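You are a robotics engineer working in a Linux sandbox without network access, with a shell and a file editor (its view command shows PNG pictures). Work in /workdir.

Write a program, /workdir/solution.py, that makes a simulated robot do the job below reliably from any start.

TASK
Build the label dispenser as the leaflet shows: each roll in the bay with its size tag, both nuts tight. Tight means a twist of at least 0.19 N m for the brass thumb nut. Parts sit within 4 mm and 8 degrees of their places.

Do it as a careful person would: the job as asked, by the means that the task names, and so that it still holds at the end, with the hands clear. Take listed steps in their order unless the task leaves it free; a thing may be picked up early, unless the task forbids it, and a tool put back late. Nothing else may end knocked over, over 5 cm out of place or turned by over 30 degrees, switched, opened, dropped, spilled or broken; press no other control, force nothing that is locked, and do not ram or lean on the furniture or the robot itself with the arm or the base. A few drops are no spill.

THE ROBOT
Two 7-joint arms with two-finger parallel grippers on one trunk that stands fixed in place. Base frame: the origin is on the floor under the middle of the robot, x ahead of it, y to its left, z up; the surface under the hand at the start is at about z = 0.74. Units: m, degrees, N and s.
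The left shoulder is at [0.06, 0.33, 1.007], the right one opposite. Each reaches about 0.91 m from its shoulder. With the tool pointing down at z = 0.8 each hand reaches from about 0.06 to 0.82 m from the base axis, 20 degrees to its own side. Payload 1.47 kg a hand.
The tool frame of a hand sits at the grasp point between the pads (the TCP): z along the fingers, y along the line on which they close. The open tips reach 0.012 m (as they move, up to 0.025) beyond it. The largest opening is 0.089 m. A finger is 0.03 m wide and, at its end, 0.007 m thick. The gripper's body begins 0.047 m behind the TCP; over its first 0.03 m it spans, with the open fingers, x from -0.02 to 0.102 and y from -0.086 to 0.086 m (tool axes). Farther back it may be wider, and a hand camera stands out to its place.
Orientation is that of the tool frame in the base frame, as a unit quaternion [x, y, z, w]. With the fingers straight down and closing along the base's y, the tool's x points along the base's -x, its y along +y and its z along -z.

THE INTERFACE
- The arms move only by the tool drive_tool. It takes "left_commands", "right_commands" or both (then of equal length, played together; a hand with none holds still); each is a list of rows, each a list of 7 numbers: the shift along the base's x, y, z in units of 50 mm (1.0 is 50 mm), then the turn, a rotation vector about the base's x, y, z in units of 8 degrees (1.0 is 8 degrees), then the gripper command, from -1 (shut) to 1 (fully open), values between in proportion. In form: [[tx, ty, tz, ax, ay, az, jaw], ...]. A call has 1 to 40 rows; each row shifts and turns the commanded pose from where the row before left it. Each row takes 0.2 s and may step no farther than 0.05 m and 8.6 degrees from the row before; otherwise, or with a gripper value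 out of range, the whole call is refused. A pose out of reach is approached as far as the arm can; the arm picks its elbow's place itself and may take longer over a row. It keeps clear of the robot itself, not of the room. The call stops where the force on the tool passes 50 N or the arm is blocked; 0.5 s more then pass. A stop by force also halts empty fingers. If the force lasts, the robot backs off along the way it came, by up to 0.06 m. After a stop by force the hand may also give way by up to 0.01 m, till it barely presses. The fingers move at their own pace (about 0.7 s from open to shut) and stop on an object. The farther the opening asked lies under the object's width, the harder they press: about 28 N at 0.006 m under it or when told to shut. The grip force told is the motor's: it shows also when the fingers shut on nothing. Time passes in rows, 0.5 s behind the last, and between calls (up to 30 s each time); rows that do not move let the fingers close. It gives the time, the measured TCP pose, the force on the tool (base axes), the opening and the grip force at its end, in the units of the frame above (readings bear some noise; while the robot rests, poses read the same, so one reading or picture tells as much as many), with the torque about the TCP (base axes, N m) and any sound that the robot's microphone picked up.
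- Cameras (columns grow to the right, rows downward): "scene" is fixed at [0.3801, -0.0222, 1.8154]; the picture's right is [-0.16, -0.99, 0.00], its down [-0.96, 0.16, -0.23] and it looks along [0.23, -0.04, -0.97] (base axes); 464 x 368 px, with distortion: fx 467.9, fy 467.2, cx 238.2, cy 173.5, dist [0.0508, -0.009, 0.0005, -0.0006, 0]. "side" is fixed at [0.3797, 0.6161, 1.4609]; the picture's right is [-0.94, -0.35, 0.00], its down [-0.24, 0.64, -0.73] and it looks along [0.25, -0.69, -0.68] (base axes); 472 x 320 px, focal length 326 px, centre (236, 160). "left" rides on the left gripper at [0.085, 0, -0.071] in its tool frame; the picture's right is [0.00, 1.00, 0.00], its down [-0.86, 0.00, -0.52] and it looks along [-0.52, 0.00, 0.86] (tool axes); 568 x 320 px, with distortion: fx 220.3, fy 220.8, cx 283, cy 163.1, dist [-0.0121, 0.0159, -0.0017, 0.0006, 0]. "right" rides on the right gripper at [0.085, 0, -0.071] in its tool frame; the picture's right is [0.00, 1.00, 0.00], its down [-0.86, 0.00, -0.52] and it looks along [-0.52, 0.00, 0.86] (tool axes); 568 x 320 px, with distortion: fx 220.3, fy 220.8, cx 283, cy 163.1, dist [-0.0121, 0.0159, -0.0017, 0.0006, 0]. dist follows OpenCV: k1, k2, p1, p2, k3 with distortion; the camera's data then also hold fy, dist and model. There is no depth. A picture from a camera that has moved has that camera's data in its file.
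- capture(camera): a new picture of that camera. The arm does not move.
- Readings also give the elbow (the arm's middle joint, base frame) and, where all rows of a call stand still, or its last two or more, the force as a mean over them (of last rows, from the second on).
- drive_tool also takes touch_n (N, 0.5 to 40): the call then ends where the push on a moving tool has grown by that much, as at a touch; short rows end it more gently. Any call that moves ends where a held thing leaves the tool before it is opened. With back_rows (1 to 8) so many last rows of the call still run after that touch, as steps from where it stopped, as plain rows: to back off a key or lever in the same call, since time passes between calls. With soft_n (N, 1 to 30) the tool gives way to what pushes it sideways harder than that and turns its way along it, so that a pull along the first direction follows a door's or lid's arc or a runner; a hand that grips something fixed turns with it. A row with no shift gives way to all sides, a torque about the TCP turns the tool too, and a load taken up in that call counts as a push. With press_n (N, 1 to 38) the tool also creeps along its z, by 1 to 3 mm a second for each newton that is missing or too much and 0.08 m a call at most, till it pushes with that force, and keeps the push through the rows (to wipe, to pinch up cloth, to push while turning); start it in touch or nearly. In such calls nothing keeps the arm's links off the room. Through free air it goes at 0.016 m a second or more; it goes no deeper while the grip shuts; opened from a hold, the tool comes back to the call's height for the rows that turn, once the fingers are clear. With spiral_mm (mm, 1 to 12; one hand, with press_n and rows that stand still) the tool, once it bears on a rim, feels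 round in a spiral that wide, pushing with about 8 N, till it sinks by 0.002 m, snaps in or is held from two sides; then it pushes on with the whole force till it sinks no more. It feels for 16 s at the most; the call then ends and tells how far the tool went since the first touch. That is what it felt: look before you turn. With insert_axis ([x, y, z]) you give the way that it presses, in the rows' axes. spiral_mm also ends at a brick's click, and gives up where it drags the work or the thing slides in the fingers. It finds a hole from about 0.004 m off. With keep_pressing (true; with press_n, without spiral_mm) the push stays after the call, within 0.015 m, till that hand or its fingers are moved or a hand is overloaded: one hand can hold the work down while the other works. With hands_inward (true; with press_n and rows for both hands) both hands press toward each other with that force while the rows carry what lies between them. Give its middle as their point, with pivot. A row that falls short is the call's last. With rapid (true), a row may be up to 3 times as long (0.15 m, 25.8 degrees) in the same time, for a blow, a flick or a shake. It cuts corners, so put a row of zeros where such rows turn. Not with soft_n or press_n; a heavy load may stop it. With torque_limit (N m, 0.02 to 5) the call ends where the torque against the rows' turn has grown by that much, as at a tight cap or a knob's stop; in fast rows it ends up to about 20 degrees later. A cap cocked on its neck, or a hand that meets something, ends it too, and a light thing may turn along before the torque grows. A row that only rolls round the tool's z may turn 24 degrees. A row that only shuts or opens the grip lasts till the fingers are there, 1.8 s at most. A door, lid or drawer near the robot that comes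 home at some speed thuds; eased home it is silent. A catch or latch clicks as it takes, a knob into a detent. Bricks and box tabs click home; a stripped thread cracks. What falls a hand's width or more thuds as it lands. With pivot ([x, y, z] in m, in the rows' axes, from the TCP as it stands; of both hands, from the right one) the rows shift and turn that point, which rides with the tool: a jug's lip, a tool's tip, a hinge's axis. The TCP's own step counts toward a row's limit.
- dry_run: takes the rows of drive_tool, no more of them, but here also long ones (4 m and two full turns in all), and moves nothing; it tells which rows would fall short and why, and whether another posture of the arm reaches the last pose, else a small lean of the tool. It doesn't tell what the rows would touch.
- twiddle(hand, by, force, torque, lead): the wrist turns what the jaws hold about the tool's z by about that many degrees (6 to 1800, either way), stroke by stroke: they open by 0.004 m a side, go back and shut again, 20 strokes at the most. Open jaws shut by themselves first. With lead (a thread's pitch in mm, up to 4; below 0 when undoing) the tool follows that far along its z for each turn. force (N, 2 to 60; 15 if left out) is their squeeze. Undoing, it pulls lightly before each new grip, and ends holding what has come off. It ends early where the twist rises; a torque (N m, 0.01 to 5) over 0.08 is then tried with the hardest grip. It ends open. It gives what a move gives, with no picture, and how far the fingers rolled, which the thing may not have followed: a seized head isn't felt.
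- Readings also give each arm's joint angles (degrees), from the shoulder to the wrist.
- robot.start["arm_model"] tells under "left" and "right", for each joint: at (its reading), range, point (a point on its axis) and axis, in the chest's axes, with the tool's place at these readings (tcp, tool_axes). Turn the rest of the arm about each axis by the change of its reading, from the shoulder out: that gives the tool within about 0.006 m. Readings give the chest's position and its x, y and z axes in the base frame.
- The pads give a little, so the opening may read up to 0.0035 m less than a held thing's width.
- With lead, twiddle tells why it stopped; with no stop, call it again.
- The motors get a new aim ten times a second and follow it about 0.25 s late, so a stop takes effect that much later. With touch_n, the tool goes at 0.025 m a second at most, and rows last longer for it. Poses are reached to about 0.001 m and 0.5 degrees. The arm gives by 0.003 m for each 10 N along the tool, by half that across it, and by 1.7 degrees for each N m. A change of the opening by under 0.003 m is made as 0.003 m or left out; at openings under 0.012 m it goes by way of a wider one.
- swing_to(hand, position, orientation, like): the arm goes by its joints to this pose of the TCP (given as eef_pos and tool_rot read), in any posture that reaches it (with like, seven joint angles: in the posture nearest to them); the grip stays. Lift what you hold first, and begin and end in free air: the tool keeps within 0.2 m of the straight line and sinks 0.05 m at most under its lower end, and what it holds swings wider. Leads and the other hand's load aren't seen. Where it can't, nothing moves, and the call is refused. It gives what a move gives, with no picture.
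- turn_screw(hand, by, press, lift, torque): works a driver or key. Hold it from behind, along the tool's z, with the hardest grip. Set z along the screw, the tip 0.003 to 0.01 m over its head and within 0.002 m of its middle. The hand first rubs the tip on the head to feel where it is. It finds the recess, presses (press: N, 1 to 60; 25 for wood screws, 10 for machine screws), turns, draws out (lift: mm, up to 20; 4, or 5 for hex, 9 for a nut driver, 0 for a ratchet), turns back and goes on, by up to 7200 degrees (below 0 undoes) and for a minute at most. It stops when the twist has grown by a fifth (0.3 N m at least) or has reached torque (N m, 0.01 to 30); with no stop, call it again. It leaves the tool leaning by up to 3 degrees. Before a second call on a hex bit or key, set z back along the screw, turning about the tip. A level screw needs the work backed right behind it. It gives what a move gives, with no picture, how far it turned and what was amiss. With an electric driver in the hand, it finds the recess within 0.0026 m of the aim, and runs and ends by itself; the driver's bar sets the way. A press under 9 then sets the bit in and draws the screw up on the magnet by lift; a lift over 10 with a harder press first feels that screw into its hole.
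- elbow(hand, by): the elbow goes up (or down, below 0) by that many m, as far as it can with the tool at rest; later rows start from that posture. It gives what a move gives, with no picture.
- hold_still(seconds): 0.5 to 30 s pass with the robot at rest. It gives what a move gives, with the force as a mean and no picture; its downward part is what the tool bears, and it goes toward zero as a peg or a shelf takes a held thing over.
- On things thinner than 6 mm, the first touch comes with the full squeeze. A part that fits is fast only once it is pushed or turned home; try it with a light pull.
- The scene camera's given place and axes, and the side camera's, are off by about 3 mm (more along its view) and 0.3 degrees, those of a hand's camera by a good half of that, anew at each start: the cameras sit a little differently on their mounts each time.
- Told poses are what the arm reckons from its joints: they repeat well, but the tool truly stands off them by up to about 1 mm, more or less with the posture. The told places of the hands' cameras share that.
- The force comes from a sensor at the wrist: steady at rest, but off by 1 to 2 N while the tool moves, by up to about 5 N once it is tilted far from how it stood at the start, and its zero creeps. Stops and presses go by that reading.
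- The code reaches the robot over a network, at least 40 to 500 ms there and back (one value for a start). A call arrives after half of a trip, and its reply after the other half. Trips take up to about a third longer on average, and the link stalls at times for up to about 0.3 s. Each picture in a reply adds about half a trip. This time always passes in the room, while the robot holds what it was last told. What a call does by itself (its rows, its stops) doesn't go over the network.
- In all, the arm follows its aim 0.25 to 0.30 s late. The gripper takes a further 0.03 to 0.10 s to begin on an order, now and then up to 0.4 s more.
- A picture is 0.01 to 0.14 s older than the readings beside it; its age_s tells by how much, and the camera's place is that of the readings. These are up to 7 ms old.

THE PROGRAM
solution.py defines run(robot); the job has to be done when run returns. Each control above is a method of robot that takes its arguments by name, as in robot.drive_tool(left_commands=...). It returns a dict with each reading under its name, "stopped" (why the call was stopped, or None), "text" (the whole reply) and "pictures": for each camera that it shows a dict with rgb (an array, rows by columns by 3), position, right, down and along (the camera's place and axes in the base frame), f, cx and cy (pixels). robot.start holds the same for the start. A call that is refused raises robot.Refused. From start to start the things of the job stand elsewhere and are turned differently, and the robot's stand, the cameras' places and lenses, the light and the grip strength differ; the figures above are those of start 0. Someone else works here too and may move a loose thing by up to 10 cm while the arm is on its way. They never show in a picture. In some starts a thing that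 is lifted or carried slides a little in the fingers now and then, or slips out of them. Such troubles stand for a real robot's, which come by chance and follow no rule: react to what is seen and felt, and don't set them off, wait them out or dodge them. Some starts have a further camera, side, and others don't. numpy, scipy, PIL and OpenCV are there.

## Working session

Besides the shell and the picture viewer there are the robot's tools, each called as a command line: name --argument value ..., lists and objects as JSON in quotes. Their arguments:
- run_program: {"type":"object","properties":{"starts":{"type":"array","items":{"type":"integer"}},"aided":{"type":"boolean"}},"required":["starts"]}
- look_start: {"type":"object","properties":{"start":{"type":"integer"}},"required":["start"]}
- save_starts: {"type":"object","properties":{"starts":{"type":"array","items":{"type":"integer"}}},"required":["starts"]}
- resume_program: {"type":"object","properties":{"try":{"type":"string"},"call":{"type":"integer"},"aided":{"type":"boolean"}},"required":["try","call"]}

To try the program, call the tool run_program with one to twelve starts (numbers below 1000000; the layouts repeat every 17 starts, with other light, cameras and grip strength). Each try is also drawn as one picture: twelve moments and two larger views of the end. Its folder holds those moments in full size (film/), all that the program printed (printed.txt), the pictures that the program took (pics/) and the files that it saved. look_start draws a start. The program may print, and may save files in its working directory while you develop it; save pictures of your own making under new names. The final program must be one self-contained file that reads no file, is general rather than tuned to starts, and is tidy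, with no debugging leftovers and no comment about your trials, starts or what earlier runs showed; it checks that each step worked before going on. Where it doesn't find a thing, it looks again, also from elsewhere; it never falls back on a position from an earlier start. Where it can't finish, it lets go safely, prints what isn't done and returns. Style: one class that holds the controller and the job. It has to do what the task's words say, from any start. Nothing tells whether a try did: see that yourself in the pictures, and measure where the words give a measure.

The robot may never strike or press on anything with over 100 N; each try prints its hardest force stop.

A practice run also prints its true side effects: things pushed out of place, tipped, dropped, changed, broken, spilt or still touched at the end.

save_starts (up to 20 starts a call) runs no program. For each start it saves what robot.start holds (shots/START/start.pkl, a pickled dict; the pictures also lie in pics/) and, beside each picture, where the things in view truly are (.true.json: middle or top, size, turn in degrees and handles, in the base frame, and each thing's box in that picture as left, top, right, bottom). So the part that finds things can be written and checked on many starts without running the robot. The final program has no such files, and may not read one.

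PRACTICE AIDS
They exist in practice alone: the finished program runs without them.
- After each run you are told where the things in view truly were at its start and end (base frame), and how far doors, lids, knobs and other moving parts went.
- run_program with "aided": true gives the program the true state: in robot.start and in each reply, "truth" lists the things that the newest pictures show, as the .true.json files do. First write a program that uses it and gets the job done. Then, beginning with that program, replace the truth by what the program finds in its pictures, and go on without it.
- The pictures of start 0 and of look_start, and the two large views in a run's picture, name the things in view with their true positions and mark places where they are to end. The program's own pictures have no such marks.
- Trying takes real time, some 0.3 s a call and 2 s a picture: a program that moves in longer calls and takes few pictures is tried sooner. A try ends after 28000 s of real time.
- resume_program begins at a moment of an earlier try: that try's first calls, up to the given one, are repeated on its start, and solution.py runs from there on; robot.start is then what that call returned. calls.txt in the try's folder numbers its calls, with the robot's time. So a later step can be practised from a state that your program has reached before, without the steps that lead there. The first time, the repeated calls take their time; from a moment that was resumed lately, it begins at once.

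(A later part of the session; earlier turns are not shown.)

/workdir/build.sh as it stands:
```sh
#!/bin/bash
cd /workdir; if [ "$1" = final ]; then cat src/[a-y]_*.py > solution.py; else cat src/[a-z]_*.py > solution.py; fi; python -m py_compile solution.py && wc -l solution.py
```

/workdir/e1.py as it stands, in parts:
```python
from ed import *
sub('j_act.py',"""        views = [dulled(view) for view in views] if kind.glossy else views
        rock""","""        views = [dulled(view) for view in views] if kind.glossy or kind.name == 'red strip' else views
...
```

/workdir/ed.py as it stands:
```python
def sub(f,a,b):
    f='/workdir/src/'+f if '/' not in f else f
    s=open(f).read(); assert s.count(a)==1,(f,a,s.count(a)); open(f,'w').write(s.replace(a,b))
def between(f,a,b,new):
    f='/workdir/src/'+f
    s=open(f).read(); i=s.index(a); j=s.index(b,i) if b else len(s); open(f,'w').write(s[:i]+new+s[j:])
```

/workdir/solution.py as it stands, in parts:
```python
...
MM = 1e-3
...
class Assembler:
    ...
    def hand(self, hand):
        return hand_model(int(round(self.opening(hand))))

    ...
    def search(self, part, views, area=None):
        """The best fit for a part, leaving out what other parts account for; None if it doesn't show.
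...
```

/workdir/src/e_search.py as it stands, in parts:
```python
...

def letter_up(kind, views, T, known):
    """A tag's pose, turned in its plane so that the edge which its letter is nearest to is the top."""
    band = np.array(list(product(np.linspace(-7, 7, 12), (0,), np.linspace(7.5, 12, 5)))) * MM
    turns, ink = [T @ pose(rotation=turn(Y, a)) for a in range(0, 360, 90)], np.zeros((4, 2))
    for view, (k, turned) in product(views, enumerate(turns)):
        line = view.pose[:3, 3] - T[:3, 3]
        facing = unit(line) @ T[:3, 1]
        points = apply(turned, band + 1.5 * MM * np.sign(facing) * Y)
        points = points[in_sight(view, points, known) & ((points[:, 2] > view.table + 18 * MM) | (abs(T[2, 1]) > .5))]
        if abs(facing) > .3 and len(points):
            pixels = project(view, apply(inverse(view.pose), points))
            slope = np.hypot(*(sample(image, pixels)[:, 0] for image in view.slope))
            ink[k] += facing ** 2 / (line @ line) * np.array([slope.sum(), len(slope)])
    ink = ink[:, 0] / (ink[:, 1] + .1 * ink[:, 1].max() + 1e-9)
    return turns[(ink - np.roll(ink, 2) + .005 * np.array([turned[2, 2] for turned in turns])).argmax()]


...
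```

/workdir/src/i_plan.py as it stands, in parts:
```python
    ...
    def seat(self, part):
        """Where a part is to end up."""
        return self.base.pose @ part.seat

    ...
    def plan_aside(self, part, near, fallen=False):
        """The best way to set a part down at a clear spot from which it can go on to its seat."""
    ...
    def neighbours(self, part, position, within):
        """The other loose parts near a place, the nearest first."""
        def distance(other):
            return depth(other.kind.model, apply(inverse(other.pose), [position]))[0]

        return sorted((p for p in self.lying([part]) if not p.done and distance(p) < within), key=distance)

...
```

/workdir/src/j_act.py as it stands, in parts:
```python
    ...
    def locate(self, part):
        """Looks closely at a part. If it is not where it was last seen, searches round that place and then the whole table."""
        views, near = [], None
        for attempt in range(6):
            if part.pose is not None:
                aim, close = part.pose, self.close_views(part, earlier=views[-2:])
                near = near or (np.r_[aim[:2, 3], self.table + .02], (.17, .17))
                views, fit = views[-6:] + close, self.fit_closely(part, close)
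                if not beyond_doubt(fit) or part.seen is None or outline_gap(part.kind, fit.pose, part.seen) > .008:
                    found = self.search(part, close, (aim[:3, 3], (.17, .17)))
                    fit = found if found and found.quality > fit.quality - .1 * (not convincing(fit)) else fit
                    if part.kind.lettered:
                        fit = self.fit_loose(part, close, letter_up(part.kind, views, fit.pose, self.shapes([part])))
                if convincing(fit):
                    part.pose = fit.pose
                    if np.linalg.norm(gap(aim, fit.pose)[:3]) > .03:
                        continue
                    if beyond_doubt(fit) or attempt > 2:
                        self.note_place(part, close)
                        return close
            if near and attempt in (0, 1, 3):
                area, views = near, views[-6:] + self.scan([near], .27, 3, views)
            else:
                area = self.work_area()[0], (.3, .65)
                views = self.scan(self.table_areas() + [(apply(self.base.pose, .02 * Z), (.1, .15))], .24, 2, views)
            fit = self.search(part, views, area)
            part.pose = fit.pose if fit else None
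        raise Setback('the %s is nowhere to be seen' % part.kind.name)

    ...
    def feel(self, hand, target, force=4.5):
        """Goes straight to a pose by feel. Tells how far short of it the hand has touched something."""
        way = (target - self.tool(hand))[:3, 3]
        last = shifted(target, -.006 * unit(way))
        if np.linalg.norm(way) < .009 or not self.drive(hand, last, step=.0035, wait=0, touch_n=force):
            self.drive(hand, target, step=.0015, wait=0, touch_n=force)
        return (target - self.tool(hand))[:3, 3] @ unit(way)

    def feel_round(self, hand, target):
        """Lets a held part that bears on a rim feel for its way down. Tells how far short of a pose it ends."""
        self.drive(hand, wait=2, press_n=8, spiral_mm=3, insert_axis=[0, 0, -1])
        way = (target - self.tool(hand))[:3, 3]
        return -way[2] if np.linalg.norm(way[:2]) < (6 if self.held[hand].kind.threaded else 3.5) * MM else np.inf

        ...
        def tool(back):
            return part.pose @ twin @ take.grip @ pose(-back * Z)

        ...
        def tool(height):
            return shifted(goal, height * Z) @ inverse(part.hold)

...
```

```bash
cd /workdir && python - <<'E'
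import ast,re,collections
s=open('solution.py').read(); t=ast.parse(s)
words=collections.Counter(re.findall(r'[A-Za-z_]\w*',s))
for n in ast.walk(t):
    if isinstance(n,(ast.FunctionDef,ast.ClassDef)) and words[n.name]<2: print('unused def',n.name)
    if isinstance(n,ast.FunctionDef):
        st={x.id for x in ast.walk(n) if isinstance(x,ast.Name) and isinstance(x.ctx,ast.Store)}|{a.arg for a in n.args.args}
        ld={x.id for x in ast.walk(n) if isinstance(x,ast.Name) and isinstance(x.ctx,ast.Load)}
        u=st-ld-{'_','self'}
        if u: print('unused in',n.name,u)
for n in t.body:
    if isinstance(n,ast.Assign):
        for x in ast.walk(n.targets[0]):
            if isinstance(x,ast.Name) and words[x.id]<2: print('unused',x.id)
print(max(map(len,s.split('\n'))),sum(len(l)>130 for l in s.split('\n')))
print([l for l in s.split('\n') if re.search(r'open\(|pickle|truth|LOG|imwrite|start \d|earlier run',l)])
E
grep -n "print(" solution.py; grep -n "#" solution.py | grep -v -- "-----" | cut -c1-170
```

```text
unused in letter_up {'kind'}
unused in lettered {'normals'}
unused def __init__
137 11
[]
2099:                print('Setback: %s.' % reason)
2217:                print('The %s hand could not be taken aside.' % hand)
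2219:        print('Not done: %s.' % ', '.join(left) if left else 'The dispenser is built.')
21:# Colours are told apart in the plane of log(red / green) and log(green / blue).
22:# Each paint fills a sector of it: angles in degrees, then least and greatest distance from grey.
168:    # Seams between flush pieces are no edges: exactly half of a small ring round them is inside.
309:        if name == 'blue':  # it fades in the shade, where it comes near the colour of the base
322:    for name in ('red', 'brass', 'yellow', 'green', 'blue'):  # blur eats into small patches
393:    if np.ptp(heights) > 28 * MM and not model.rounds:  # the foot of an upright plate may be in a holder
558:    cheek.fallen = lit  # its faces look grey once they are turned up to the light
665:# The leaflet leans back behind the base.
746:    yaws[::3] = np.round(yaws[::3])  # things on trays tend to lie square
827:            if kind.glossy:  # its sides mirror what it lies on
997:WIDEST = 89  # mm between the open fingers
998:TWIST = .26  # N m on a tight nut
999:PITCH = 1.  # mm
1000:STANDOFF = .16  # from where a hand comes in to take a part over from the other
1001:# Ways to fit the hand in, the best first: play of each finger, margin beside it and room under it (mm), then a toll.
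1003:LENS = np.array([85, 0, -70.7]) * MM  # a hand camera's place in its tool frame
1128:        if self.held[other]:  # it is about to go down
1452:        self.wood[np.abs(tops[2::4, 2::4] - self.table) < 7 * MM] = 0  # what lies that low has no tray under it
1576:        cost += 20 * np.maximum(.22 - (tools @ pose(-.25 * Z))[:, 0, 3], 0)  # the wrist is cramped near the robot's stand
1600:                        cost += 5 * (onto_stud and leave.grip[2, 2] > -.9)  # a nut that is held askew is apt to tip off
1601:                        cost += .7 * (not part.kind.round and np.sum(take.pose[:3, :3] * leave.pose[:3, :3]) < -.4)  # a half turn
1989:        red = kind.name == 'red strip'  # by brightness alone, its ends are easily taken for the base's edge below them
1991:        rock = .2 if part.width == kind.width else 2  # a part that is held by its edges can sit askew
2098:            except (Setback, self.robot.Refused, ValueError) as reason:  # the last: a fit that has nothing to go by
2118:        if kind.model.radius > .1:  # a slender part's turn about itself hardly shows
```

```bash
cd /workdir && python - <<'E'
from ed import *
sub('e_search.py',"def letter_up(kind, views, T, known):","def letter_up(views, T, known):")
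sub('j_act.py',"letter_up(part.kind, views,","letter_up(views,")
E
./build.sh final; awk 'length>130{print FILENAME": "$0}' src/[a-y]_*.py
```

```text
2223 solution.py
src/d_parts.py:     holds += [grips([(0, 0, 0)], axis, width, (1.5, 5), (0, 8, -8, 14, -14, 19, -19), cost=1) for axis, width in ((X, 30), (Z, 32))]
src/e_search.py:             sums += nearness * np.array([(a.sum(), len(a)) for a in (edges, colours, colours[probes.colours[seen] == kind.colour])])
src/h_look.py:             view.blockers.append((self.hand(hand).seen if own else self.hand(hand).whole, self.tool(hand), (1 if own else 2) * MM))
src/h_look.py:             cameras = [nudged(shifted(v.told, drift[v.camera]) @ mount[v.camera], d) for v, d in zip(views, x[24:].reshape(-1, 6))]
src/h_look.py:             sums += weight * [np.ones(len(points)), sample(view.colours[COLOURS.index('wood')], pixels) / 255, np.minimum(slope, .06)]
src/h_look.py:             guesses += [T for T in (part.seen, self.seat(part)) if T is not None and (np.abs(T[:2, 3] - area[0][:2]) < area[1]).all()]
src/i_plan.py:         rolls = [other for spot in (place, goal[:3, 3]) for other in self.neighbours(part, spot, .1) if other.kind.name.endswith('roll')]
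src/i_plan.py:             moves = [move, self.plan(part, part.pose, goal, fallen=True), not kind.round and self.plan_passing(part, part.pose, goal)]
src/i_plan.py:             aside = cost > (9 if fallen else 4) and (fallen or kind.round) and self.plan_aside(part, (place + goal[:3, 3]) / 2, fallen)
src/j_act.py:         rows = [[0] * 6 + [-1]] * 4 + [[*(way / count / .05).tolist(), 0, 0, 0, -1] for way, count in strokes for _ in range(count)]
src/j_act.py:             if self.feel(hand, tool(-1.5 * MM), 8 + attempt) < enough or attempt and self.feel_round(hand, tool(-1.5 * MM)) < enough:
```

```bash
cd /workdir && export OMP_NUM_THREADS=1 OPENBLAS_NUM_THREADS=1 && cp solution.py /tmp/before.py && python - <<'E'
from ed import *
sub('d_parts.py',"14, -14, 19, -19), cost=1) for axis, width in ((X, 30), (Z, 32))]","14, -14, 19, -19), cost=1)\n              for axis, width in ((X, 30), (Z, 32))]")
sub('e_search.py',"np.array([(a.sum(), len(a)) for a in (edges, colours, colours[probes.colours[seen] == kind.colour])])","np.array([(a.sum(), len(a))\n                                         for a in (edges, colours, colours[probes.colours[seen] == kind.colour])])")
sub('h_look.py',"self.hand(hand).whole, self.tool(hand), (1 if own else 2) * MM))","self.hand(hand).whole,\n                                  self.tool(hand), (1 if own else 2) * MM))")
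sub('h_look.py',"@ mount[v.camera], d) for v, d in zip(views, x[24:].reshape(-1, 6))]","@ mount[v.camera], d)\n                       for v, d in zip(views, x[24:].reshape(-1, 6))]")
sub('h_look.py',"pixels) / 255, np.minimum(slope, .06)]","pixels) / 255,\n                              np.minimum(slope, .06)]")
sub('h_look.py',"self.seat(part)) if T is not None and (np.abs","self.seat(part))\n                        if T is not None and (np.abs")
sub('i_plan.py',"self.neighbours(part, spot, .1) if other.kind.name.endswith('roll')]","self.neighbours(part, spot, .1)\n                 if other.kind.name.endswith('roll')]")
sub('i_plan.py',"fallen=True), not kind.round and self.plan_passing","fallen=True),\n                     not kind.round and self.plan_passing")
sub('i_plan.py',"aside = cost > (9 if fallen else 4) and (fallen or kind.round) and self.plan_aside(part, (place + goal[:3, 3]) / 2, fallen)","aside = (cost > (9 if fallen else 4) and (fallen or kind.round) and\n                     self.plan_aside(part, (place + goal[:3, 3]) / 2, fallen))")
sub('j_act.py',"0, 0, 0, -1] for way, count in strokes for _ in range(count)]","0, 0, 0, -1]\n                                       for way, count in strokes for _ in range(count)]")
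sub('j_act.py',"if self.feel(hand, tool(-1.5 * MM), 8 + attempt) < enough or attempt and self.feel_round(hand, tool(-1.5 * MM)) < enough:","if (self.feel(hand, tool(-1.5 * MM), 8 + attempt) < enough or\n                    attempt and self.feel_round(hand, tool(-1.5 * MM)) < enough):")
E
./build.sh final; python -c "
import ast
print(ast.dump(ast.parse(open('/tmp/before.py').read()))==ast.dump(ast.parse(open('solution.py').read())))"; cp solution.py sol_final1.py; df -h /workdir | tail -1
```

```text
2234 solution.py
True
/dev/vda        252G  9.0G   73G  12% /
```

run_program --starts '[187,188,190,192,193,195,196,197,199,201,202,203]'

```text
start 187: the program ran to its end; ended at 1964 s after 865 calls; force stops 0; side effects: none; picture: runs/027_start187/film.png
truly, at the start (base frame, m): dispenser base middle [0.65, -0.1, 0.762], turned -90.0 degrees; notched cheek middle [0.535, -0.3, 0.775], turned -90.0 degrees; notched cheek middle [0.535, -0.345, 0.775], turned -90.0 degrees; roll divider middle [0.685, -0.3, 0.775], turned -90.0 degrees; roll divider middle [0.685, -0.345, 0.775], turned -90.0 degrees; roll divider middle [0.685, -0.39, 0.775], turned -90.0 degrees; bed roller middle [0.61, -0.445, 0.764], turned 0.0 degrees; bed roller middle [0.61, -0.495, 0.764], turned 0.0 degrees; small size roll middle [0.62, 0.25, 0.78], turned -90.0 degrees; small size tag middle [0.535, 0.163, 0.764], turned -90.0 degrees; medium size roll middle [0.725, 0.14, 0.786], turned -90.0 degrees; medium size tag middle [0.535, 0.291, 0.764], turned -90.0 degrees; large size roll middle [0.62, 0.14, 0.784], turned -90.0 degrees; large size tag middle [0.535, 0.099, 0.764], turned -90.0 degrees; extra large size roll middle [0.725, 0.25, 0.782],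 turned -90.0 degrees; extra large size tag middle [0.535, 0.227, 0.764], turned -90.0 degrees
truly, at the end (base frame, m): dispenser base middle [0.65, -0.1, 0.762], turned -90.0 degrees; notched cheek middle [0.683, -0.234, 0.775], turned -90.0 degrees; notched cheek middle [0.683, 0.034, 0.775], turned -90.0 degrees; roll divider middle [0.683, -0.033, 0.775], turned -90.0 degrees; roll divider middle [0.683, -0.1, 0.775], turned -90.0 degrees; roll divider middle [0.683, -0.167, 0.775], turned -90.0 degrees; bed roller middle [0.708, -0.098, 0.77], turned 90.0 degrees; bed roller middle [0.659, -0.1, 0.77], turned 90.0 degrees; small size roll middle [0.683, 0.0, 0.801], turned -90.0 degrees; small size tag middle [0.564, 0.001, 0.764], turned -90.0 degrees; medium size roll middle [0.683, -0.067, 0.808], turned -90.0 degrees; medium size tag middle [0.564, -0.066, 0.764], turned -90.0 degrees; large size roll middle [0.683, -0.134, 0.806], turned -90.0 degrees; large size tag middle [0.564, -0.133, 0.764], turned -90.0 degrees; extra large size roll middle [0.683, -0.201, 0.803], turned -90.0 degrees; extra large size tag middle [0.564, -0.2, 0.764], turned -90.0 degrees
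Setback: the nut is not tight yet.
Setback: the nut is not tight yet.
Setback: the nut is not tight yet.
The dispenser is built.

start 188: the program ran to its end; ended at 1853 s after 824 calls; force stops 0; side effects: none; picture: runs/027_start188/film.png
truly, at the start (base frame, m): dispenser base middle [0.6, -0.15, 0.762], turned -90.0 degrees; notched cheek middle [0.485, -0.35, 0.775], turned -90.0 degrees; notched cheek middle [0.485, -0.395, 0.775], turned -90.0 degrees; roll divider middle [0.635, -0.35, 0.775], turned -90.0 degrees; roll divider middle [0.635, -0.395, 0.775], turned -90.0 degrees; roll divider middle [0.635, -0.44, 0.775], turned -90.0 degrees; bed roller middle [0.56, -0.495, 0.764], turned 0.0 degrees; bed roller middle [0.56, -0.545, 0.764], turned 0.0 degrees; small size roll middle [0.57, 0.2, 0.78], turned -90.0 degrees; small size tag middle [0.485, 0.113, 0.764], turned -90.0 degrees; medium size roll middle [0.675, 0.09, 0.786], turned -90.0 degrees; medium size tag middle [0.485, 0.241, 0.764], turned -90.0 degrees; large size roll middle [0.57, 0.09, 0.784], turned -90.0 degrees; large size tag middle [0.485, 0.049, 0.764], turned -90.0 degrees; extra large size roll middle [0.675, 0.2, 0.782], turned -90.0 degrees; extra large size tag middle [0.485, 0.177, 0.764], turned -90.0 degrees
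truly, at the end (base frame, m): dispenser base middle [0.6, -0.15, 0.762], turned -90.0 degrees; notched cheek middle [0.633, -0.284, 0.775], turned -90.0 degrees; notched cheek middle [0.633, -0.016, 0.775], turned -90.0 degrees; roll divider middle [0.632, -0.083, 0.775], turned -90.0 degrees; roll divider middle [0.633, -0.15, 0.775], turned -90.0 degrees; roll divider middle [0.633, -0.217, 0.775], turned -90.0 degrees; bed roller middle [0.657, -0.15, 0.77], turned 90.0 degrees; bed roller middle [0.608, -0.15, 0.77], turned 90.0 degrees; small size roll middle [0.633, -0.05, 0.801], turned -90.0 degrees; small size tag middle [0.514, -0.05, 0.764], turned -90.0 degrees; medium size roll middle [0.633, -0.117, 0.808], turned -90.0 degrees; medium size tag middle [0.514, -0.116, 0.764], turned -90.0 degrees; large size roll middle [0.633, -0.183, 0.806], turned -90.0 degrees; large size tag middle [0.514, -0.183, 0.764], turned -90.0 degrees; extra large size roll middle [0.633, -0.251, 0.803], turned -90.0 degrees; extra large size tag middle [0.514, -0.25, 0.764], turned -90.0 degrees
The dispenser is built.

start 190: the program ran to its end; ended at 1539 s after 804 calls; force stops 0; side effects: none; picture: runs/027_start190/film.png
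truly, at the start (base frame, m): dispenser base middle [0.5, -0.05, 0.762], turned -90.0 degrees; notched cheek middle [0.385, -0.25, 0.775], turned -90.0 degrees; notched cheek middle [0.385, -0.295, 0.775], turned -90.0 degrees; roll divider middle [0.535, -0.25, 0.775], turned -90.0 degrees; roll divider middle [0.535, -0.295, 0.775], turned -90.0 degrees; roll divider middle [0.535, -0.34, 0.775], turned -90.0 degrees; bed roller middle [0.46, -0.395, 0.764], turned 0.0 degrees; bed roller middle [0.46, -0.445, 0.764], turned 0.0 degrees; small size roll middle [0.47, 0.3, 0.78], turned -90.0 degrees; small size tag middle [0.385, 0.213, 0.764], turned -90.0 degrees; medium size roll middle [0.575, 0.19, 0.786], turned -90.0 degrees; medium size tag middle [0.385, 0.341, 0.764], turned -90.0 degrees; large size roll middle [0.47, 0.19, 0.784], turned -90.0 degrees; large size tag middle [0.385, 0.149, 0.764], turned -90.0 degrees; extra large size roll middle [0.575, 0.3, 0.782], turned -90.0 degrees; extra large size tag middle [0.385, 0.277, 0.764], turned -90.0 degrees
truly, at the end (base frame, m): dispenser base middle [0.5, -0.05, 0.762], turned -90.0 degrees; notched cheek middle [0.533, 0.084, 0.775], turned -90.0 degrees; notched cheek middle [0.533, -0.184, 0.775], turned -90.0 degrees; roll divider middle [0.532, 0.017, 0.775], turned -90.0 degrees; roll divider middle [0.532, -0.117, 0.775], turned -90.0 degrees; roll divider middle [0.533, -0.05, 0.775], turned -90.0 degrees; bed roller middle [0.557, -0.05, 0.77], turned 90.0 degrees; bed roller middle [0.508, -0.051, 0.77], turned 90.0 degrees; small size roll middle [0.533, 0.051, 0.801], turned -90.0 degrees; small size tag middle [0.414, 0.051, 0.764], turned -90.0 degrees; medium size roll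 middle [0.533, -0.017, 0.808], turned -90.0 degrees; medium size tag middle [0.414, -0.016, 0.764], turned -90.0 degrees; large size roll middle [0.533, -0.084, 0.806], turned -90.0 degrees; large size tag middle [0.413, -0.084, 0.764], turned -90.0 degrees; extra large size roll middle [0.533, -0.15, 0.803], turned -90.0 degrees; extra large size tag middle [0.414, -0.151, 0.764], turned -90.0 degrees
Setback: the nut is not tight yet.
The dispenser is built.

start 192: the program ran to its end; ended at 1505 s after 769 calls; force stops 0; side effects: none; picture: runs/027_start192/film.png
truly, at the start (base frame, m): dispenser base middle [0.5, 0.0, 0.762], turned -90.0 degrees; notched cheek middle [0.385, -0.2, 0.775], turned -90.0 degrees; notched cheek middle [0.385, -0.245, 0.775], turned -90.0 degrees; roll divider middle [0.535, -0.2, 0.775], turned -90.0 degrees; roll divider middle [0.535, -0.245, 0.775], turned -90.0 degrees; roll divider middle [0.535, -0.29, 0.775], turned -90.0 degrees; bed roller middle [0.46, -0.345, 0.764], turned 0.0 degrees; bed roller middle [0.46, -0.395, 0.764], turned 0.0 degrees; small size roll middle [0.47, 0.35, 0.78], turned -90.0 degrees; small size tag middle [0.385, 0.263, 0.764], turned -90.0 degrees; medium size roll middle [0.575, 0.24, 0.786], turned -90.0 degrees; medium size tag middle [0.385, 0.391, 0.764], turned -90.0 degrees; large size roll middle [0.47, 0.24, 0.784], turned -90.0 degrees; large size tag middle [0.385, 0.199, 0.764], turned -90.0 degrees; extra large size roll middle [0.575, 0.35, 0.782], turned -90.0 degrees; extra large size tag middle [0.385, 0.327, 0.764], turned -90.0 degrees
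truly, at the end (base frame, m): dispenser base middle [0.5, 0.0, 0.762], turned -90.0 degrees; notched cheek middle [0.533, 0.134, 0.775], turned -90.0 degrees; notched cheek middle [0.533, -0.134, 0.775], turned -90.0 degrees; roll divider middle [0.533, 0.068, 0.775], turned -90.0 degrees; roll divider middle [0.533, -0.067, 0.775], turned -90.0 degrees; roll divider middle [0.533, 0.0, 0.775], turned -90.0 degrees; bed roller middle [0.558, 0.0, 0.77], turned 90.0 degrees; bed roller middle [0.508, 0.0, 0.77], turned 90.0 degrees; small size roll middle [0.533, 0.101, 0.801], turned -90.0 degrees; small size tag middle [0.414, 0.1, 0.764], turned -90.0 degrees; medium size roll middle [0.533, 0.034, 0.808], turned -90.0 degrees; medium size tag middle [0.414, 0.033, 0.764], turned -90.0 degrees; large size roll middle [0.533, -0.033, 0.806], turned -90.0 degrees; large size tag middle [0.413, -0.034, 0.764], turned -90.0 degrees; extra large size roll middle [0.533, -0.101, 0.803], turned -90.0 degrees; extra large size tag middle [0.414, -0.101, 0.764], turned -90.0 degrees
The dispenser is built.

start 193: the program ran to its end; ended at 1614 s after 792 calls; force stops 0; side effects: none; picture: runs/027_start193/film.png
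truly, at the start (base frame, m): dispenser base middle [0.55, 0.0, 0.762], turned -90.0 degrees; notched cheek middle [0.435, -0.2, 0.775], turned -90.0 degrees; notched cheek middle [0.435, -0.245, 0.775], turned -90.0 degrees; roll divider middle [0.585, -0.2, 0.775], turned -90.0 degrees; roll divider middle [0.585, -0.245, 0.775], turned -90.0 degrees; roll divider middle [0.585, -0.29, 0.775], turned -90.0 degrees; bed roller middle [0.51, -0.345, 0.764], turned 0.0 degrees; bed roller middle [0.51, -0.395, 0.764], turned 0.0 degrees; small size roll middle [0.52, 0.35, 0.78], turned -90.0 degrees; small size tag middle [0.435, 0.263, 0.764], turned -90.0 degrees; medium size roll middle [0.625, 0.24, 0.786], turned -90.0 degrees; medium size tag middle [0.435, 0.391, 0.764], turned -90.0 degrees; large size roll middle [0.52, 0.24, 0.784], turned -90.0 degrees; large size tag middle [0.435, 0.199, 0.764], turned -90.0 degrees; extra large size roll middle [0.625, 0.35, 0.782], turned -90.0 degrees; extra large size tag middle [0.435, 0.327, 0.764], turned -90.0 degrees
truly, at the end (base frame, m): dispenser base middle [0.55, 0.0, 0.762], turned -90.0 degrees; notched cheek middle [0.583, 0.134, 0.775], turned -90.0 degrees; notched cheek middle [0.583, -0.134, 0.775], turned -90.0 degrees; roll divider middle [0.583, 0.067, 0.775], turned -90.0 degrees; roll divider middle [0.583, -0.067, 0.775], turned -90.0 degrees; roll divider middle [0.583, 0.0, 0.775], turned -90.0 degrees; bed roller middle [0.607, 0.001, 0.77], turned 90.0 degrees; bed roller middle [0.558, 0.0, 0.77], turned 90.0 degrees; small size roll middle [0.583, 0.1, 0.801], turned -90.0 degrees; small size tag middle [0.464, 0.101, 0.764], turned -90.0 degrees; medium size roll middle [0.583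, 0.034, 0.808], turned -90.0 degrees; medium size tag middle [0.464, 0.034, 0.764], turned -90.0 degrees; large size roll middle [0.583, -0.033, 0.806], turned -90.0 degrees; large size tag middle [0.464, -0.033, 0.764], turned -90.0 degrees; extra large size roll middle [0.583, -0.1, 0.803], turned -90.0 degrees; extra large size tag middle [0.464, -0.1, 0.764], turned -90.0 degrees
Setback: stopped in row 7 (left hand): the held thing left the tool; the commanded pose is now the measured one.
The dispenser is built.

start 195: the program ran to its end; ended at 1766 s after 847 calls; force stops 0; side effects: none; picture: runs/027_start195/film.png
truly, at the start (base frame, m): dispenser base middle [0.55, -0.1, 0.762], turned -90.0 degrees; notched cheek middle [0.435, -0.3, 0.775], turned -90.0 degrees; notched cheek middle [0.435, -0.345, 0.775], turned -90.0 degrees; roll divider middle [0.585, -0.3, 0.775], turned -90.0 degrees; roll divider middle [0.585, -0.345, 0.775], turned -90.0 degrees; roll divider middle [0.585, -0.39, 0.775], turned -90.0 degrees; bed roller middle [0.51, -0.445, 0.764], turned 0.0 degrees; bed roller middle [0.51, -0.495, 0.764], turned 0.0 degrees; small size roll middle [0.52, 0.25, 0.78], turned -90.0 degrees; small size tag middle [0.435, 0.163, 0.764], turned -90.0 degrees; medium size roll middle [0.625, 0.14, 0.786], turned -90.0 degrees; medium size tag middle [0.435, 0.291, 0.764], turned -90.0 degrees; large size roll middle [0.52, 0.14, 0.784], turned -90.0 degrees; large size tag middle [0.435, 0.099, 0.764], turned -90.0 degrees; extra large size roll middle [0.625, 0.25, 0.782], turned -90.0 degrees; extra large size tag middle [0.435, 0.227, 0.764], turned -90.0 degrees
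truly, at the end (base frame, m): dispenser base middle [0.55, -0.1, 0.762], turned -90.0 degrees; notched cheek middle [0.583, 0.035, 0.775], turned -90.0 degrees; notched cheek middle [0.583, -0.234, 0.775], turned -90.0 degrees; roll divider middle [0.583, -0.033, 0.775], turned -90.0 degrees; roll divider middle [0.582, -0.1, 0.775], turned -90.0 degrees; roll divider middle [0.583, -0.167, 0.775], turned -90.0 degrees; bed roller middle [0.558, -0.101, 0.77], turned 90.0 degrees; bed roller middle [0.608, -0.1, 0.77], turned 90.0 degrees; small size roll middle [0.583, 0.0, 0.801], turned -90.0 degrees; small size tag middle [0.464, 0.0, 0.764], turned -90.0 degrees; medium size roll middle [0.583, -0.067, 0.808], turned -90.0 degrees; medium size tag middle [0.464, -0.067, 0.764], turned -90.0 degrees; large size roll middle [0.583, -0.133, 0.806], turned -90.0 degrees; large size tag middle [0.463, -0.132, 0.764], turned -90.0 degrees; extra large size roll middle [0.583, -0.201, 0.803], turned -90.0 degrees; extra large size tag middle [0.464, -0.2, 0.764], turned -90.0 degrees
The dispenser is built.

start 196: the program ran to its end; ended at 2938 s after 1641 calls; force stops 0; side effects: none; picture: runs/027_start196/film.png
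truly, at the start (base frame, m): dispenser base middle [0.65, -0.1, 0.762], turned -90.0 degrees; notched cheek middle [0.535, -0.3, 0.775], turned -90.0 degrees; notched cheek middle [0.535, -0.345, 0.775], turned -90.0 degrees; roll divider middle [0.685, -0.3, 0.775], turned -90.0 degrees; roll divider middle [0.685, -0.345, 0.775], turned -90.0 degrees; roll divider middle [0.685, -0.39, 0.775], turned -90.0 degrees; bed roller middle [0.61, -0.445, 0.764], turned 0.0 degrees; bed roller middle [0.61, -0.495, 0.764], turned 0.0 degrees; small size roll middle [0.62, 0.25, 0.78], turned -90.0 degrees; small size tag middle [0.535, 0.163, 0.764], turned -90.0 degrees; medium size roll middle [0.725, 0.14, 0.786], turned -90.0 degrees; medium size tag middle [0.535, 0.291, 0.764], turned -90.0 degrees; large size roll middle [0.62, 0.14, 0.784], turned -90.0 degrees; large size tag middle [0.535, 0.099, 0.764], turned -90.0 degrees; extra large size roll middle [0.725, 0.25, 0.782], turned -90.0 degrees; extra large size tag middle [0.535, 0.227, 0.764], turned -90.0 degrees
truly, at the end (base frame, m): dispenser base middle [0.65, -0.101, 0.762], turned -90.0 degrees; notched cheek middle [0.683, -0.236, 0.775], turned -90.0 degrees; notched cheek middle [0.685, 0.031, 0.775], turned -90.0 degrees; roll divider middle [0.684, -0.035, 0.775], turned -90.0 degrees; roll divider middle [0.683, -0.102, 0.775], turned -90.0 degrees; roll divider middle [0.683, -0.169, 0.775], turned -90.0 degrees; bed roller middle [0.707, -0.102, 0.77], turned 90.0 degrees; bed roller middle [0.659, -0.102, 0.77], turned 90.0 degrees; small size roll middle [0.663, 0.25, 0.79], turned -76.0 degrees; small size tag middle [0.556, 0.257, 0.748], turned -160.0 degrees; medium size roll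 middle [0.86, 0.214, 0.769], turned -30.0 degrees; medium size tag middle [0.551, 0.266, 0.741], turned -73.0 degrees; large size roll middle [0.746, 0.174, 0.821], turned -67.0 degrees; large size tag middle [0.564, -0.135, 0.764], turned -90.0 degrees; extra large size roll middle [1.163, 0.412, 0.774], turned -90.0 degrees; extra large size tag middle [0.563, -0.201, 0.764], turned 90.0 degrees
Setback: the arm falls short.
Setback: the fingers miss the XL tag.
Setback: the fingers touch something on the way to the XL tag.
Setback: the fingers miss the XL tag.
Setback: the fingers miss the XL tag.
Setback: the M tag is nowhere to be seen.
Setback: the L tag is nowhere to be seen.
Setback: the M tag is nowhere to be seen.
Setback: the M tag is nowhere to be seen.
Setback: the M tag is nowhere to be seen.
Setback: the right hand finds no place to look from.
Setback: the right hand finds no place to look from.
Setback: the right hand finds no place to look from.
Setback: the right hand finds no place to look from.
Setback: the right hand finds no place to look from.
Setback: the right hand finds no place to look from.
Setback: the right hand finds no place to look from.
Setback: the right hand finds no place to look from.
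Setback: the right hand finds no place to look from.
Not done: M tag, S tag, XL roll, L roll, M roll, S roll.

start 197: the program ran to its end; ended at 2194 s after 975 calls; force stops 0; side effects: none; picture: runs/027_start197/film.png
truly, at the start (base frame, m): dispenser base middle [0.5, 0.0, 0.762], turned -90.0 degrees; notched cheek middle [0.385, -0.2, 0.775], turned -90.0 degrees; notched cheek middle [0.385, -0.245, 0.775], turned -90.0 degrees; roll divider middle [0.535, -0.2, 0.775], turned -90.0 degrees; roll divider middle [0.535, -0.245, 0.775], turned -90.0 degrees; roll divider middle [0.535, -0.29, 0.775], turned -90.0 degrees; bed roller middle [0.46, -0.345, 0.764], turned 0.0 degrees; bed roller middle [0.46, -0.395, 0.764], turned 0.0 degrees; small size roll middle [0.47, 0.35, 0.78], turned -90.0 degrees; small size tag middle [0.385, 0.263, 0.764], turned -90.0 degrees; medium size roll middle [0.575, 0.24, 0.786], turned -90.0 degrees; medium size tag middle [0.385, 0.391, 0.764], turned -90.0 degrees; large size roll middle [0.47, 0.24, 0.784], turned -90.0 degrees; large size tag middle [0.385, 0.199, 0.764], turned -90.0 degrees; extra large size roll middle [0.575, 0.35, 0.782], turned -90.0 degrees; extra large size tag middle [0.385, 0.327, 0.764], turned -90.0 degrees
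truly, at the end (base frame, m): dispenser base middle [0.499, 0.0, 0.762], turned -90.0 degrees; notched cheek middle [0.533, 0.134, 0.775], turned -90.0 degrees; notched cheek middle [0.533, -0.134, 0.775], turned -90.0 degrees; roll divider middle [0.533, 0.067, 0.775], turned -90.0 degrees; roll divider middle [0.533, -0.067, 0.775], turned -90.0 degrees; roll divider middle [0.533, 0.0, 0.775], turned -90.0 degrees; bed roller middle [0.508, 0.0, 0.77], turned 90.0 degrees; bed roller middle [0.558, -0.001, 0.77], turned 90.0 degrees; small size roll middle [0.533, 0.1, 0.801], turned -90.0 degrees; small size tag middle [0.413, 0.1, 0.764], turned -90.0 degrees; medium size roll middle [0.533, 0.034, 0.808], turned -90.0 degrees; medium size tag middle [0.414, 0.034, 0.764], turned -90.0 degrees; large size roll middle [0.533, -0.034, 0.806], turned -90.0 degrees; large size tag middle [0.414, -0.033, 0.764], turned -90.0 degrees; extra large size roll middle [0.533, -0.101, 0.803], turned -90.0 degrees; extra large size tag middle [0.414, -0.101, 0.764], turned -90.0 degrees
Setback: stopped in row 7 (left hand): the held thing left the tool; the commanded pose is now the measured one.
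Setback: there is no free way for the left hand.
Setback: stopped in row 7 (left hand): the held thing left the tool; the commanded pose is now the measured one.
Setback: stopped in row 4 (left hand): the held thing left the tool; the commanded pose is now the measured one.
The dispenser is built.

start 199: the program ran to its end; ended at 1643 s after 771 calls; force stops 0; side effects: none; picture: runs/027_start199/film.png
truly, at the start (base frame, m): dispenser base middle [0.65, 0.0, 0.762], turned -90.0 degrees; notched cheek middle [0.535, -0.2, 0.775], turned -90.0 degrees; notched cheek middle [0.535, -0.245, 0.775], turned -90.0 degrees; roll divider middle [0.685, -0.2, 0.775], turned -90.0 degrees; roll divider middle [0.685, -0.245, 0.775], turned -90.0 degrees; roll divider middle [0.685, -0.29, 0.775], turned -90.0 degrees; bed roller middle [0.61, -0.345, 0.764], turned 0.0 degrees; bed roller middle [0.61, -0.395, 0.764], turned 0.0 degrees; small size roll middle [0.62, 0.35, 0.78], turned -90.0 degrees; small size tag middle [0.535, 0.263, 0.764], turned -90.0 degrees; medium size roll middle [0.725, 0.24, 0.786], turned -90.0 degrees; medium size tag middle [0.535, 0.391, 0.764], turned -90.0 degrees; large size roll middle [0.454, 0.271, 0.784], turned 161.0 degrees; large size tag middle [0.535, 0.199, 0.764], turned -90.0 degrees; extra large size roll middle [0.725, 0.35, 0.782], turned -90.0 degrees; extra large size tag middle [0.535, 0.327, 0.764], turned -90.0 degrees
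truly, at the end (base frame, m): dispenser base middle [0.65, 0.0, 0.762], turned -90.0 degrees; notched cheek middle [0.683, 0.134, 0.775], turned -90.0 degrees; notched cheek middle [0.683, -0.134, 0.775], turned -90.0 degrees; roll divider middle [0.682, 0.067, 0.775], turned -90.0 degrees; roll divider middle [0.683, -0.067, 0.775], turned -90.0 degrees; roll divider middle [0.683, 0.0, 0.775], turned -90.0 degrees; bed roller middle [0.708, 0.0, 0.77], turned 90.0 degrees; bed roller middle [0.658, -0.001, 0.77], turned 90.0 degrees; small size roll middle [0.683, 0.1, 0.801], turned -90.0 degrees; small size tag middle [0.564, 0.1, 0.764], turned -90.0 degrees; medium size roll middle [0.683, 0.033, 0.808], turned -90.0 degrees; medium size tag middle [0.564, 0.033, 0.764], turned -90.0 degrees; large size roll middle [0.683, -0.034, 0.806], turned -90.0 degrees; large size tag middle [0.564, -0.034, 0.764], turned -90.0 degrees; extra large size roll middle [0.683, -0.101, 0.803], turned -90.0 degrees; extra large size tag middle [0.564, -0.101, 0.764], turned -90.0 degrees
The dispenser is built.

start 201: the program ran to its end; ended at 1679 s after 744 calls; force stops 0; side effects: none; picture: runs/027_start201/film.png
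truly, at the start (base frame, m): dispenser base middle [0.55, 0.0, 0.762], turned -90.0 degrees; notched cheek middle [0.435, -0.2, 0.775], turned -90.0 degrees; notched cheek middle [0.435, -0.245, 0.775], turned -90.0 degrees; roll divider middle [0.585, -0.2, 0.775], turned -90.0 degrees; roll divider middle [0.585, -0.245, 0.775], turned -90.0 degrees; roll divider middle [0.585, -0.29, 0.775], turned -90.0 degrees; bed roller middle [0.51, -0.345, 0.764], turned 0.0 degrees; bed roller middle [0.51, -0.395, 0.764], turned 0.0 degrees; small size roll middle [0.52, 0.35, 0.78], turned -90.0 degrees; small size tag middle [0.435, 0.263, 0.764], turned -90.0 degrees; medium size roll middle [0.578, 0.211, 0.787], turned -64.0 degrees; medium size tag middle [0.435, 0.391, 0.764], turned -90.0 degrees; large size roll middle [0.357, 0.216, 0.784], turned -5.0 degrees; large size tag middle [0.435, 0.199, 0.764], turned -90.0 degrees; extra large size roll middle [0.625, 0.35, 0.782], turned -90.0 degrees; extra large size tag middle [0.435, 0.327, 0.764], turned -90.0 degrees
truly, at the end (base frame, m): dispenser base middle [0.55, 0.0, 0.762], turned -90.0 degrees; notched cheek middle [0.584, -0.134, 0.775], turned -90.0 degrees; notched cheek middle [0.583, 0.134, 0.775], turned -90.0 degrees; roll divider middle [0.583, 0.067, 0.775], turned -90.0 degrees; roll divider middle [0.582, -0.067, 0.775], turned -90.0 degrees; roll divider middle [0.584, 0.0, 0.775], turned -90.0 degrees; bed roller middle [0.559, 0.0, 0.77], turned 90.0 degrees; bed roller middle [0.608, 0.0, 0.77], turned 90.0 degrees; small size roll middle [0.583, 0.1, 0.801], turned -90.0 degrees; small size tag middle [0.464, 0.1, 0.764], turned -90.0 degrees; medium size roll middle [0.583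, 0.033, 0.808], turned -90.0 degrees; medium size tag middle [0.464, 0.033, 0.764], turned -90.0 degrees; large size roll middle [0.583, -0.034, 0.806], turned -90.0 degrees; large size tag middle [0.464, -0.034, 0.764], turned -90.0 degrees; extra large size roll middle [0.584, -0.101, 0.803], turned -90.0 degrees; peel bar middle [0.494, -0.001, 0.762], turned -90.0 degrees
The dispenser is built.

start 202: the program ran to its end; ended at 1848 s after 870 calls; force stops 0; side effects: none; picture: runs/027_start202/film.png
truly, at the start (base frame, m): dispenser base middle [0.5, -0.1, 0.762], turned -90.0 degrees; notched cheek middle [0.385, -0.3, 0.775], turned -90.0 degrees; notched cheek middle [0.385, -0.345, 0.775], turned -90.0 degrees; roll divider middle [0.535, -0.3, 0.775], turned -90.0 degrees; roll divider middle [0.535, -0.345, 0.775], turned -90.0 degrees; roll divider middle [0.535, -0.39, 0.775], turned -90.0 degrees; bed roller middle [0.46, -0.445, 0.764], turned 0.0 degrees; bed roller middle [0.46, -0.495, 0.764], turned 0.0 degrees; small size roll middle [0.473, 0.272, 0.78], turned 78.0 degrees; small size tag middle [0.385, 0.163, 0.764], turned -90.0 degrees; medium size roll middle [0.575, 0.14, 0.786], turned -90.0 degrees; medium size tag middle [0.385, 0.291, 0.764], turned -90.0 degrees; large size roll middle [0.31, 0.333, 0.782], turned -80.0 degrees; large size tag middle [0.385, 0.099, 0.764], turned -90.0 degrees; extra large size roll middle [0.575, 0.25, 0.782], turned -90.0 degrees; extra large size tag middle [0.385, 0.227, 0.764], turned -90.0 degrees
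truly, at the end (base frame, m): dispenser base middle [0.499, -0.1, 0.762], turned -90.0 degrees; notched cheek middle [0.533, -0.234, 0.775], turned -90.0 degrees; notched cheek middle [0.533, 0.034, 0.775], turned -90.0 degrees; roll divider middle [0.533, -0.033, 0.775], turned -90.0 degrees; roll divider middle [0.532, -0.167, 0.775], turned -90.0 degrees; roll divider middle [0.532, -0.1, 0.775], turned -90.0 degrees; bed roller middle [0.557, -0.1, 0.77], turned 90.0 degrees; bed roller middle [0.508, -0.1, 0.77], turned 90.0 degrees; small size roll middle [0.532, 0.001, 0.801], turned -90.0 degrees; small size tag middle [0.413, 0.001, 0.764], turned -90.0 degrees; medium size roll middle [0.532, -0.067, 0.808], turned -90.0 degrees; medium size tag middle [0.413, -0.066, 0.764], turned -90.0 degrees; large size roll middle [0.532, -0.133, 0.806], turned -90.0 degrees; large size tag middle [0.413, -0.133, 0.764], turned -90.0 degrees; extra large size roll middle [0.532, -0.2, 0.804], turned -90.0 degrees; extra large size tag middle [0.413, -0.2, 0.764], turned -90.0 degrees
Setback: the M roll has slipped out of the fingers.
The dispenser is built.

start 203: the program ran to its end; ended at 1574 s after 814 calls; force stops 0; side effects: none; picture: runs/027_start203/film.png
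truly, at the start (base frame, m): dispenser base middle [0.6, 0.0, 0.762], turned -90.0 degrees; notched cheek middle [0.485, -0.2, 0.775], turned -90.0 degrees; notched cheek middle [0.485, -0.245, 0.775], turned -90.0 degrees; roll divider middle [0.635, -0.2, 0.775], turned -90.0 degrees; roll divider middle [0.635, -0.245, 0.775], turned -90.0 degrees; roll divider middle [0.635, -0.29, 0.775], turned -90.0 degrees; bed roller middle [0.56, -0.345, 0.764], turned 0.0 degrees; bed roller middle [0.56, -0.395, 0.764], turned 0.0 degrees; small size roll middle [0.57, 0.35, 0.78], turned -90.0 degrees; small size tag middle [0.485, 0.263, 0.764], turned -90.0 degrees; medium size roll middle [0.675, 0.24, 0.786], turned -90.0 degrees; medium size tag middle [0.485, 0.391, 0.764], turned -90.0 degrees; large size roll middle [0.57, 0.24, 0.784], turned -90.0 degrees; large size tag middle [0.485, 0.199, 0.764], turned -90.0 degrees; extra large size roll middle [0.675, 0.35, 0.782], turned -90.0 degrees; extra large size tag middle [0.485, 0.327, 0.764], turned -90.0 degrees
truly, at the end (base frame, m): dispenser base middle [0.6, 0.0, 0.762], turned -90.0 degrees; notched cheek middle [0.634, -0.134, 0.775], turned -90.0 degrees; notched cheek middle [0.634, 0.134, 0.775], turned -90.0 degrees; roll divider middle [0.633, 0.067, 0.775], turned -90.0 degrees; roll divider middle [0.634, -0.067, 0.775], turned -90.0 degrees; roll divider middle [0.634, 0.0, 0.775], turned -90.0 degrees; bed roller middle [0.658, 0.0, 0.77], turned 90.0 degrees; bed roller middle [0.609, 0.0, 0.77], turned 90.0 degrees; small size roll middle [0.634, 0.101, 0.801], turned -90.0 degrees; small size tag middle [0.514, 0.1, 0.764], turned -90.0 degrees; medium size roll middle [0.634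, 0.034, 0.808], turned -90.0 degrees; medium size tag middle [0.514, 0.033, 0.764], turned -90.0 degrees; large size roll middle [0.634, -0.034, 0.806], turned -90.0 degrees; large size tag middle [0.514, -0.034, 0.764], turned -90.0 degrees; extra large size roll middle [0.634, -0.101, 0.803], turned -90.0 degrees; extra large size tag middle [0.514, -0.101, 0.764], turned -90.0 degrees
Setback: stopped in row 5 (right hand): the held thing left the tool; the commanded pose is now the measured one.
Setback: stopped in row 4 (left hand): the held thing left the tool; the commanded pose is now the measured one.
The dispenser is built.
```

View /workdir/runs/027_start196/film.png

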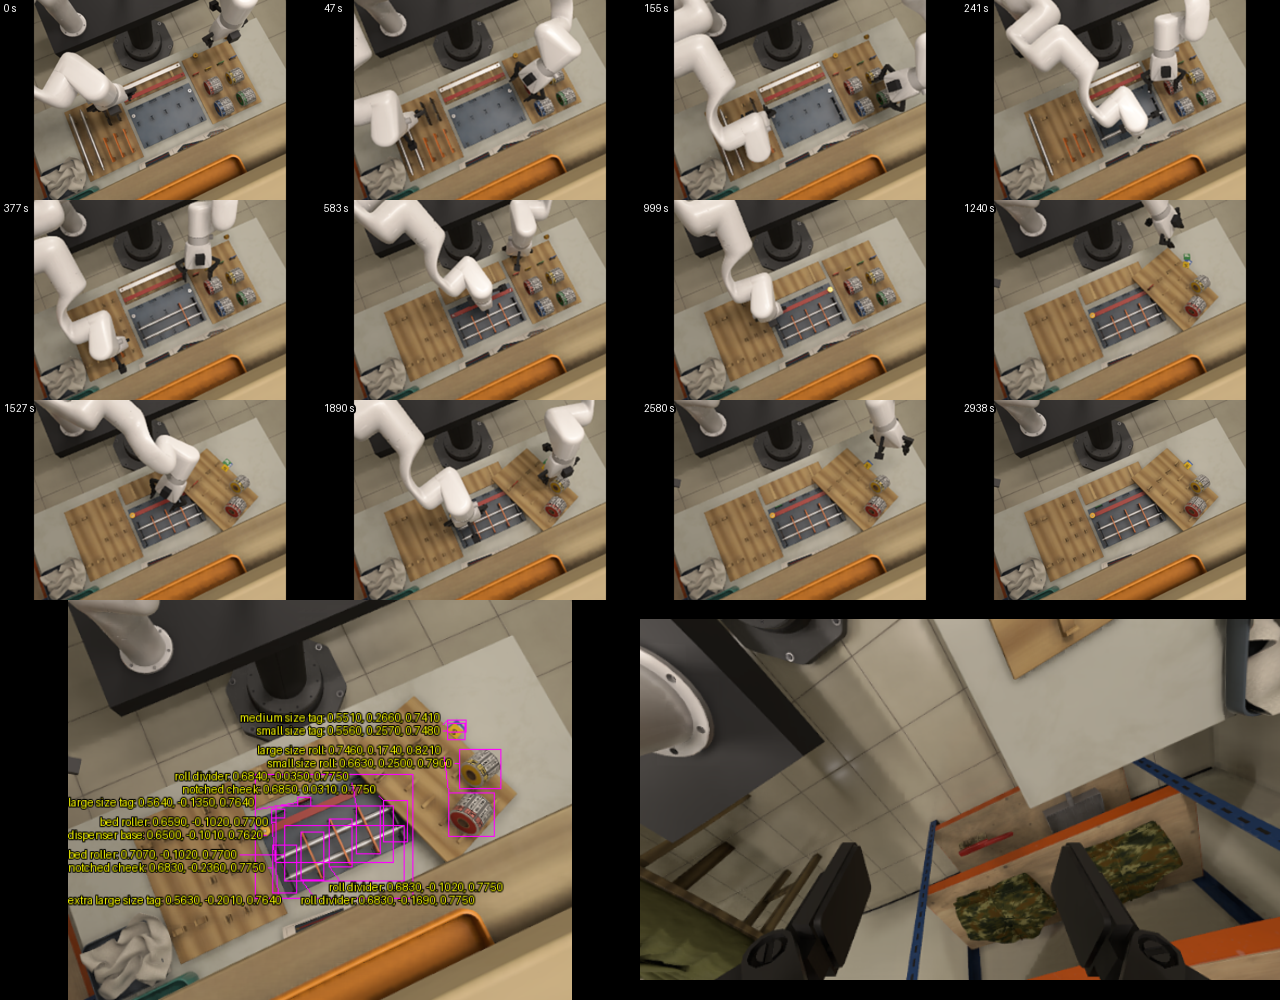

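```bash
cd /workdir && ls runs/027_start196 runs/027_start196/film; ls runs/027_start196/pics | wc -l; ls runs/027_start196/pics | head -8; head -5 runs/027_start196/calls.txt | cut -c1-250; grep -n "twiddle" runs/027_start196/calls.txt | cut -c1-200; cat runs/027_start196/pics/$(ls runs/027_start196/pics | grep json | sed -n 20p)
```

```text
runs/027_start196:
calls.txt
film
film.png
pics
printed.txt
solution.py

runs/027_start196/film:
00_0s.png
01_47s.png
02_155s.png
03_241s.png
04_377s.png
05_583s.png
06_999s.png
07_1240s.png
08_1527s.png
09_1890s.png
10_2580s.png
11_2938s.png
1016
000_left.json
000_left.png
000_right.json
000_right.png
000_scene.json
000_scene.png
000_side.json
000_side.png
1 5.5 s swing_to
2 7.4 s swing_to
3 9.2 s swing_to
4 10.9 s swing_to
5 11.0 s capture
414:414 670.5 s twiddle
416:416 720.9 s twiddle
418:418 770.6 s twiddle
420:420 783.1 s twiddle
510:510 999.3 s twiddle
512:512 1051.1 s twiddle
514:514 1101.5 s twiddle
516:516 1117.6 s twiddle
{"position": [0.6262, -0.1006, 0.9496], "right": [0.0008, -1.0, -0.0009], "down": [-0.6937, -0.0011, 0.7203], "along": [-0.7203, 0.0, -0.6937], "f": 220.3, "cx": 283.0, "cy": 163.1, "fy": 220.8, "dist": [-0.0121, 0.0159, -0.0017, 0.0006, 0], "model": "radial", "age_s": 0.02}
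```

```bash
cd /workdir && sed -n 516,600p runs/027_start196/calls.txt | awk '{printf "%s:%s:%s ",$1,$2,substr($4,1,5)}'; echo; n=$(head -516 runs/027_start196/calls.txt | grep -c capture); echo $n; ls runs/027_start196/pics | grep png | sed -n "$((n+3)),$((n+25))p" | tr '\n' ' '
```

```text
516:1117.6:twidd 517:1118.6:drive 518:1119.8:drive 519:1120.9:drive 520:1122.1:drive 521:1124.5:drive 522:1125.8:swing 523:1126.8:drive 524:1128.1:drive 525:1128.2:captu 526:1132.2:swing 527:1132.3:captu 528:1134.3:swing 529:1134.4:captu 530:1138.3:swing 531:1138.4:captu 532:1143.2:swing 533:1144.9:swing 534:1146.5:drive 535:1146.5:captu 536:1147.8:drive 537:1148.8:drive 538:1149.8:drive 539:1154.8:drive 540:1156.2:drive 541:1157.2:drive 542:1159.3:drive 543:1161.0:drive 544:1162.4:swing 545:1163.9:swing 546:1167.0:drive 547:1168.4:drive 548:1170.0:drive 549:1171.9:swing 550:1173.5:swing 551:1173.6:captu 552:1173.7:captu 553:1175.4:drive 554:1176.4:drive 555:1177.4:drive 556:1177.5:captu 557:1177.6:captu 558:1178.9:drive 559:1180.3:drive 560:1181.3:drive 561:1182.3:drive 562:1184.1:swing 563:1186.6:swing 564:1187.8:drive 565:1188.8:drive 566:1190.2:swing 567:1191.7:swing 568:1199.9:drive 569:1201.1:drive 570:1203.1:drive 571:1205.2:drive 572:1206.9:swing 573:1209.2:swing 574:1210.9:swing 575:1210.9:captu 576:1215.7:swing 577:1215.7:captu 578:1219.8:swing 579:1219.9:captu 580:1222.6:swing 581:1225.2:swing 582:1226.2:drive 583:1226.2:captu 584:1229.3:swing 585:1229.4:captu 586:1231.4:swing 587:1231.5:captu 588:1234.8:swing 589:1234.9:captu 590:1237.3:swing 591:1239.6:swing 592:1239.7:captu 593:1241.7:swing 594:1241.8:captu 595:1248.2:swing 596:1248.3:captu 597:1250.7:swing 598:1250.8:captu 599:1254.1:swing 600:1255.8:swing 
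106
1210_right.png 1215_right.png 1217_right.png 1219_right.png 1223_left.png 1225_left.png 1232_right.png 1245_left.png 1246_right.png 1257_left.png 1258_right.png 1263_left.png 1266_left.png 1270_left.png 1273_left.png 1276_left.png 1278_left.png 1280_left.png 1283_left.png 1286_right.png 1288_right.png 128_left.png 1290_right.png 
```

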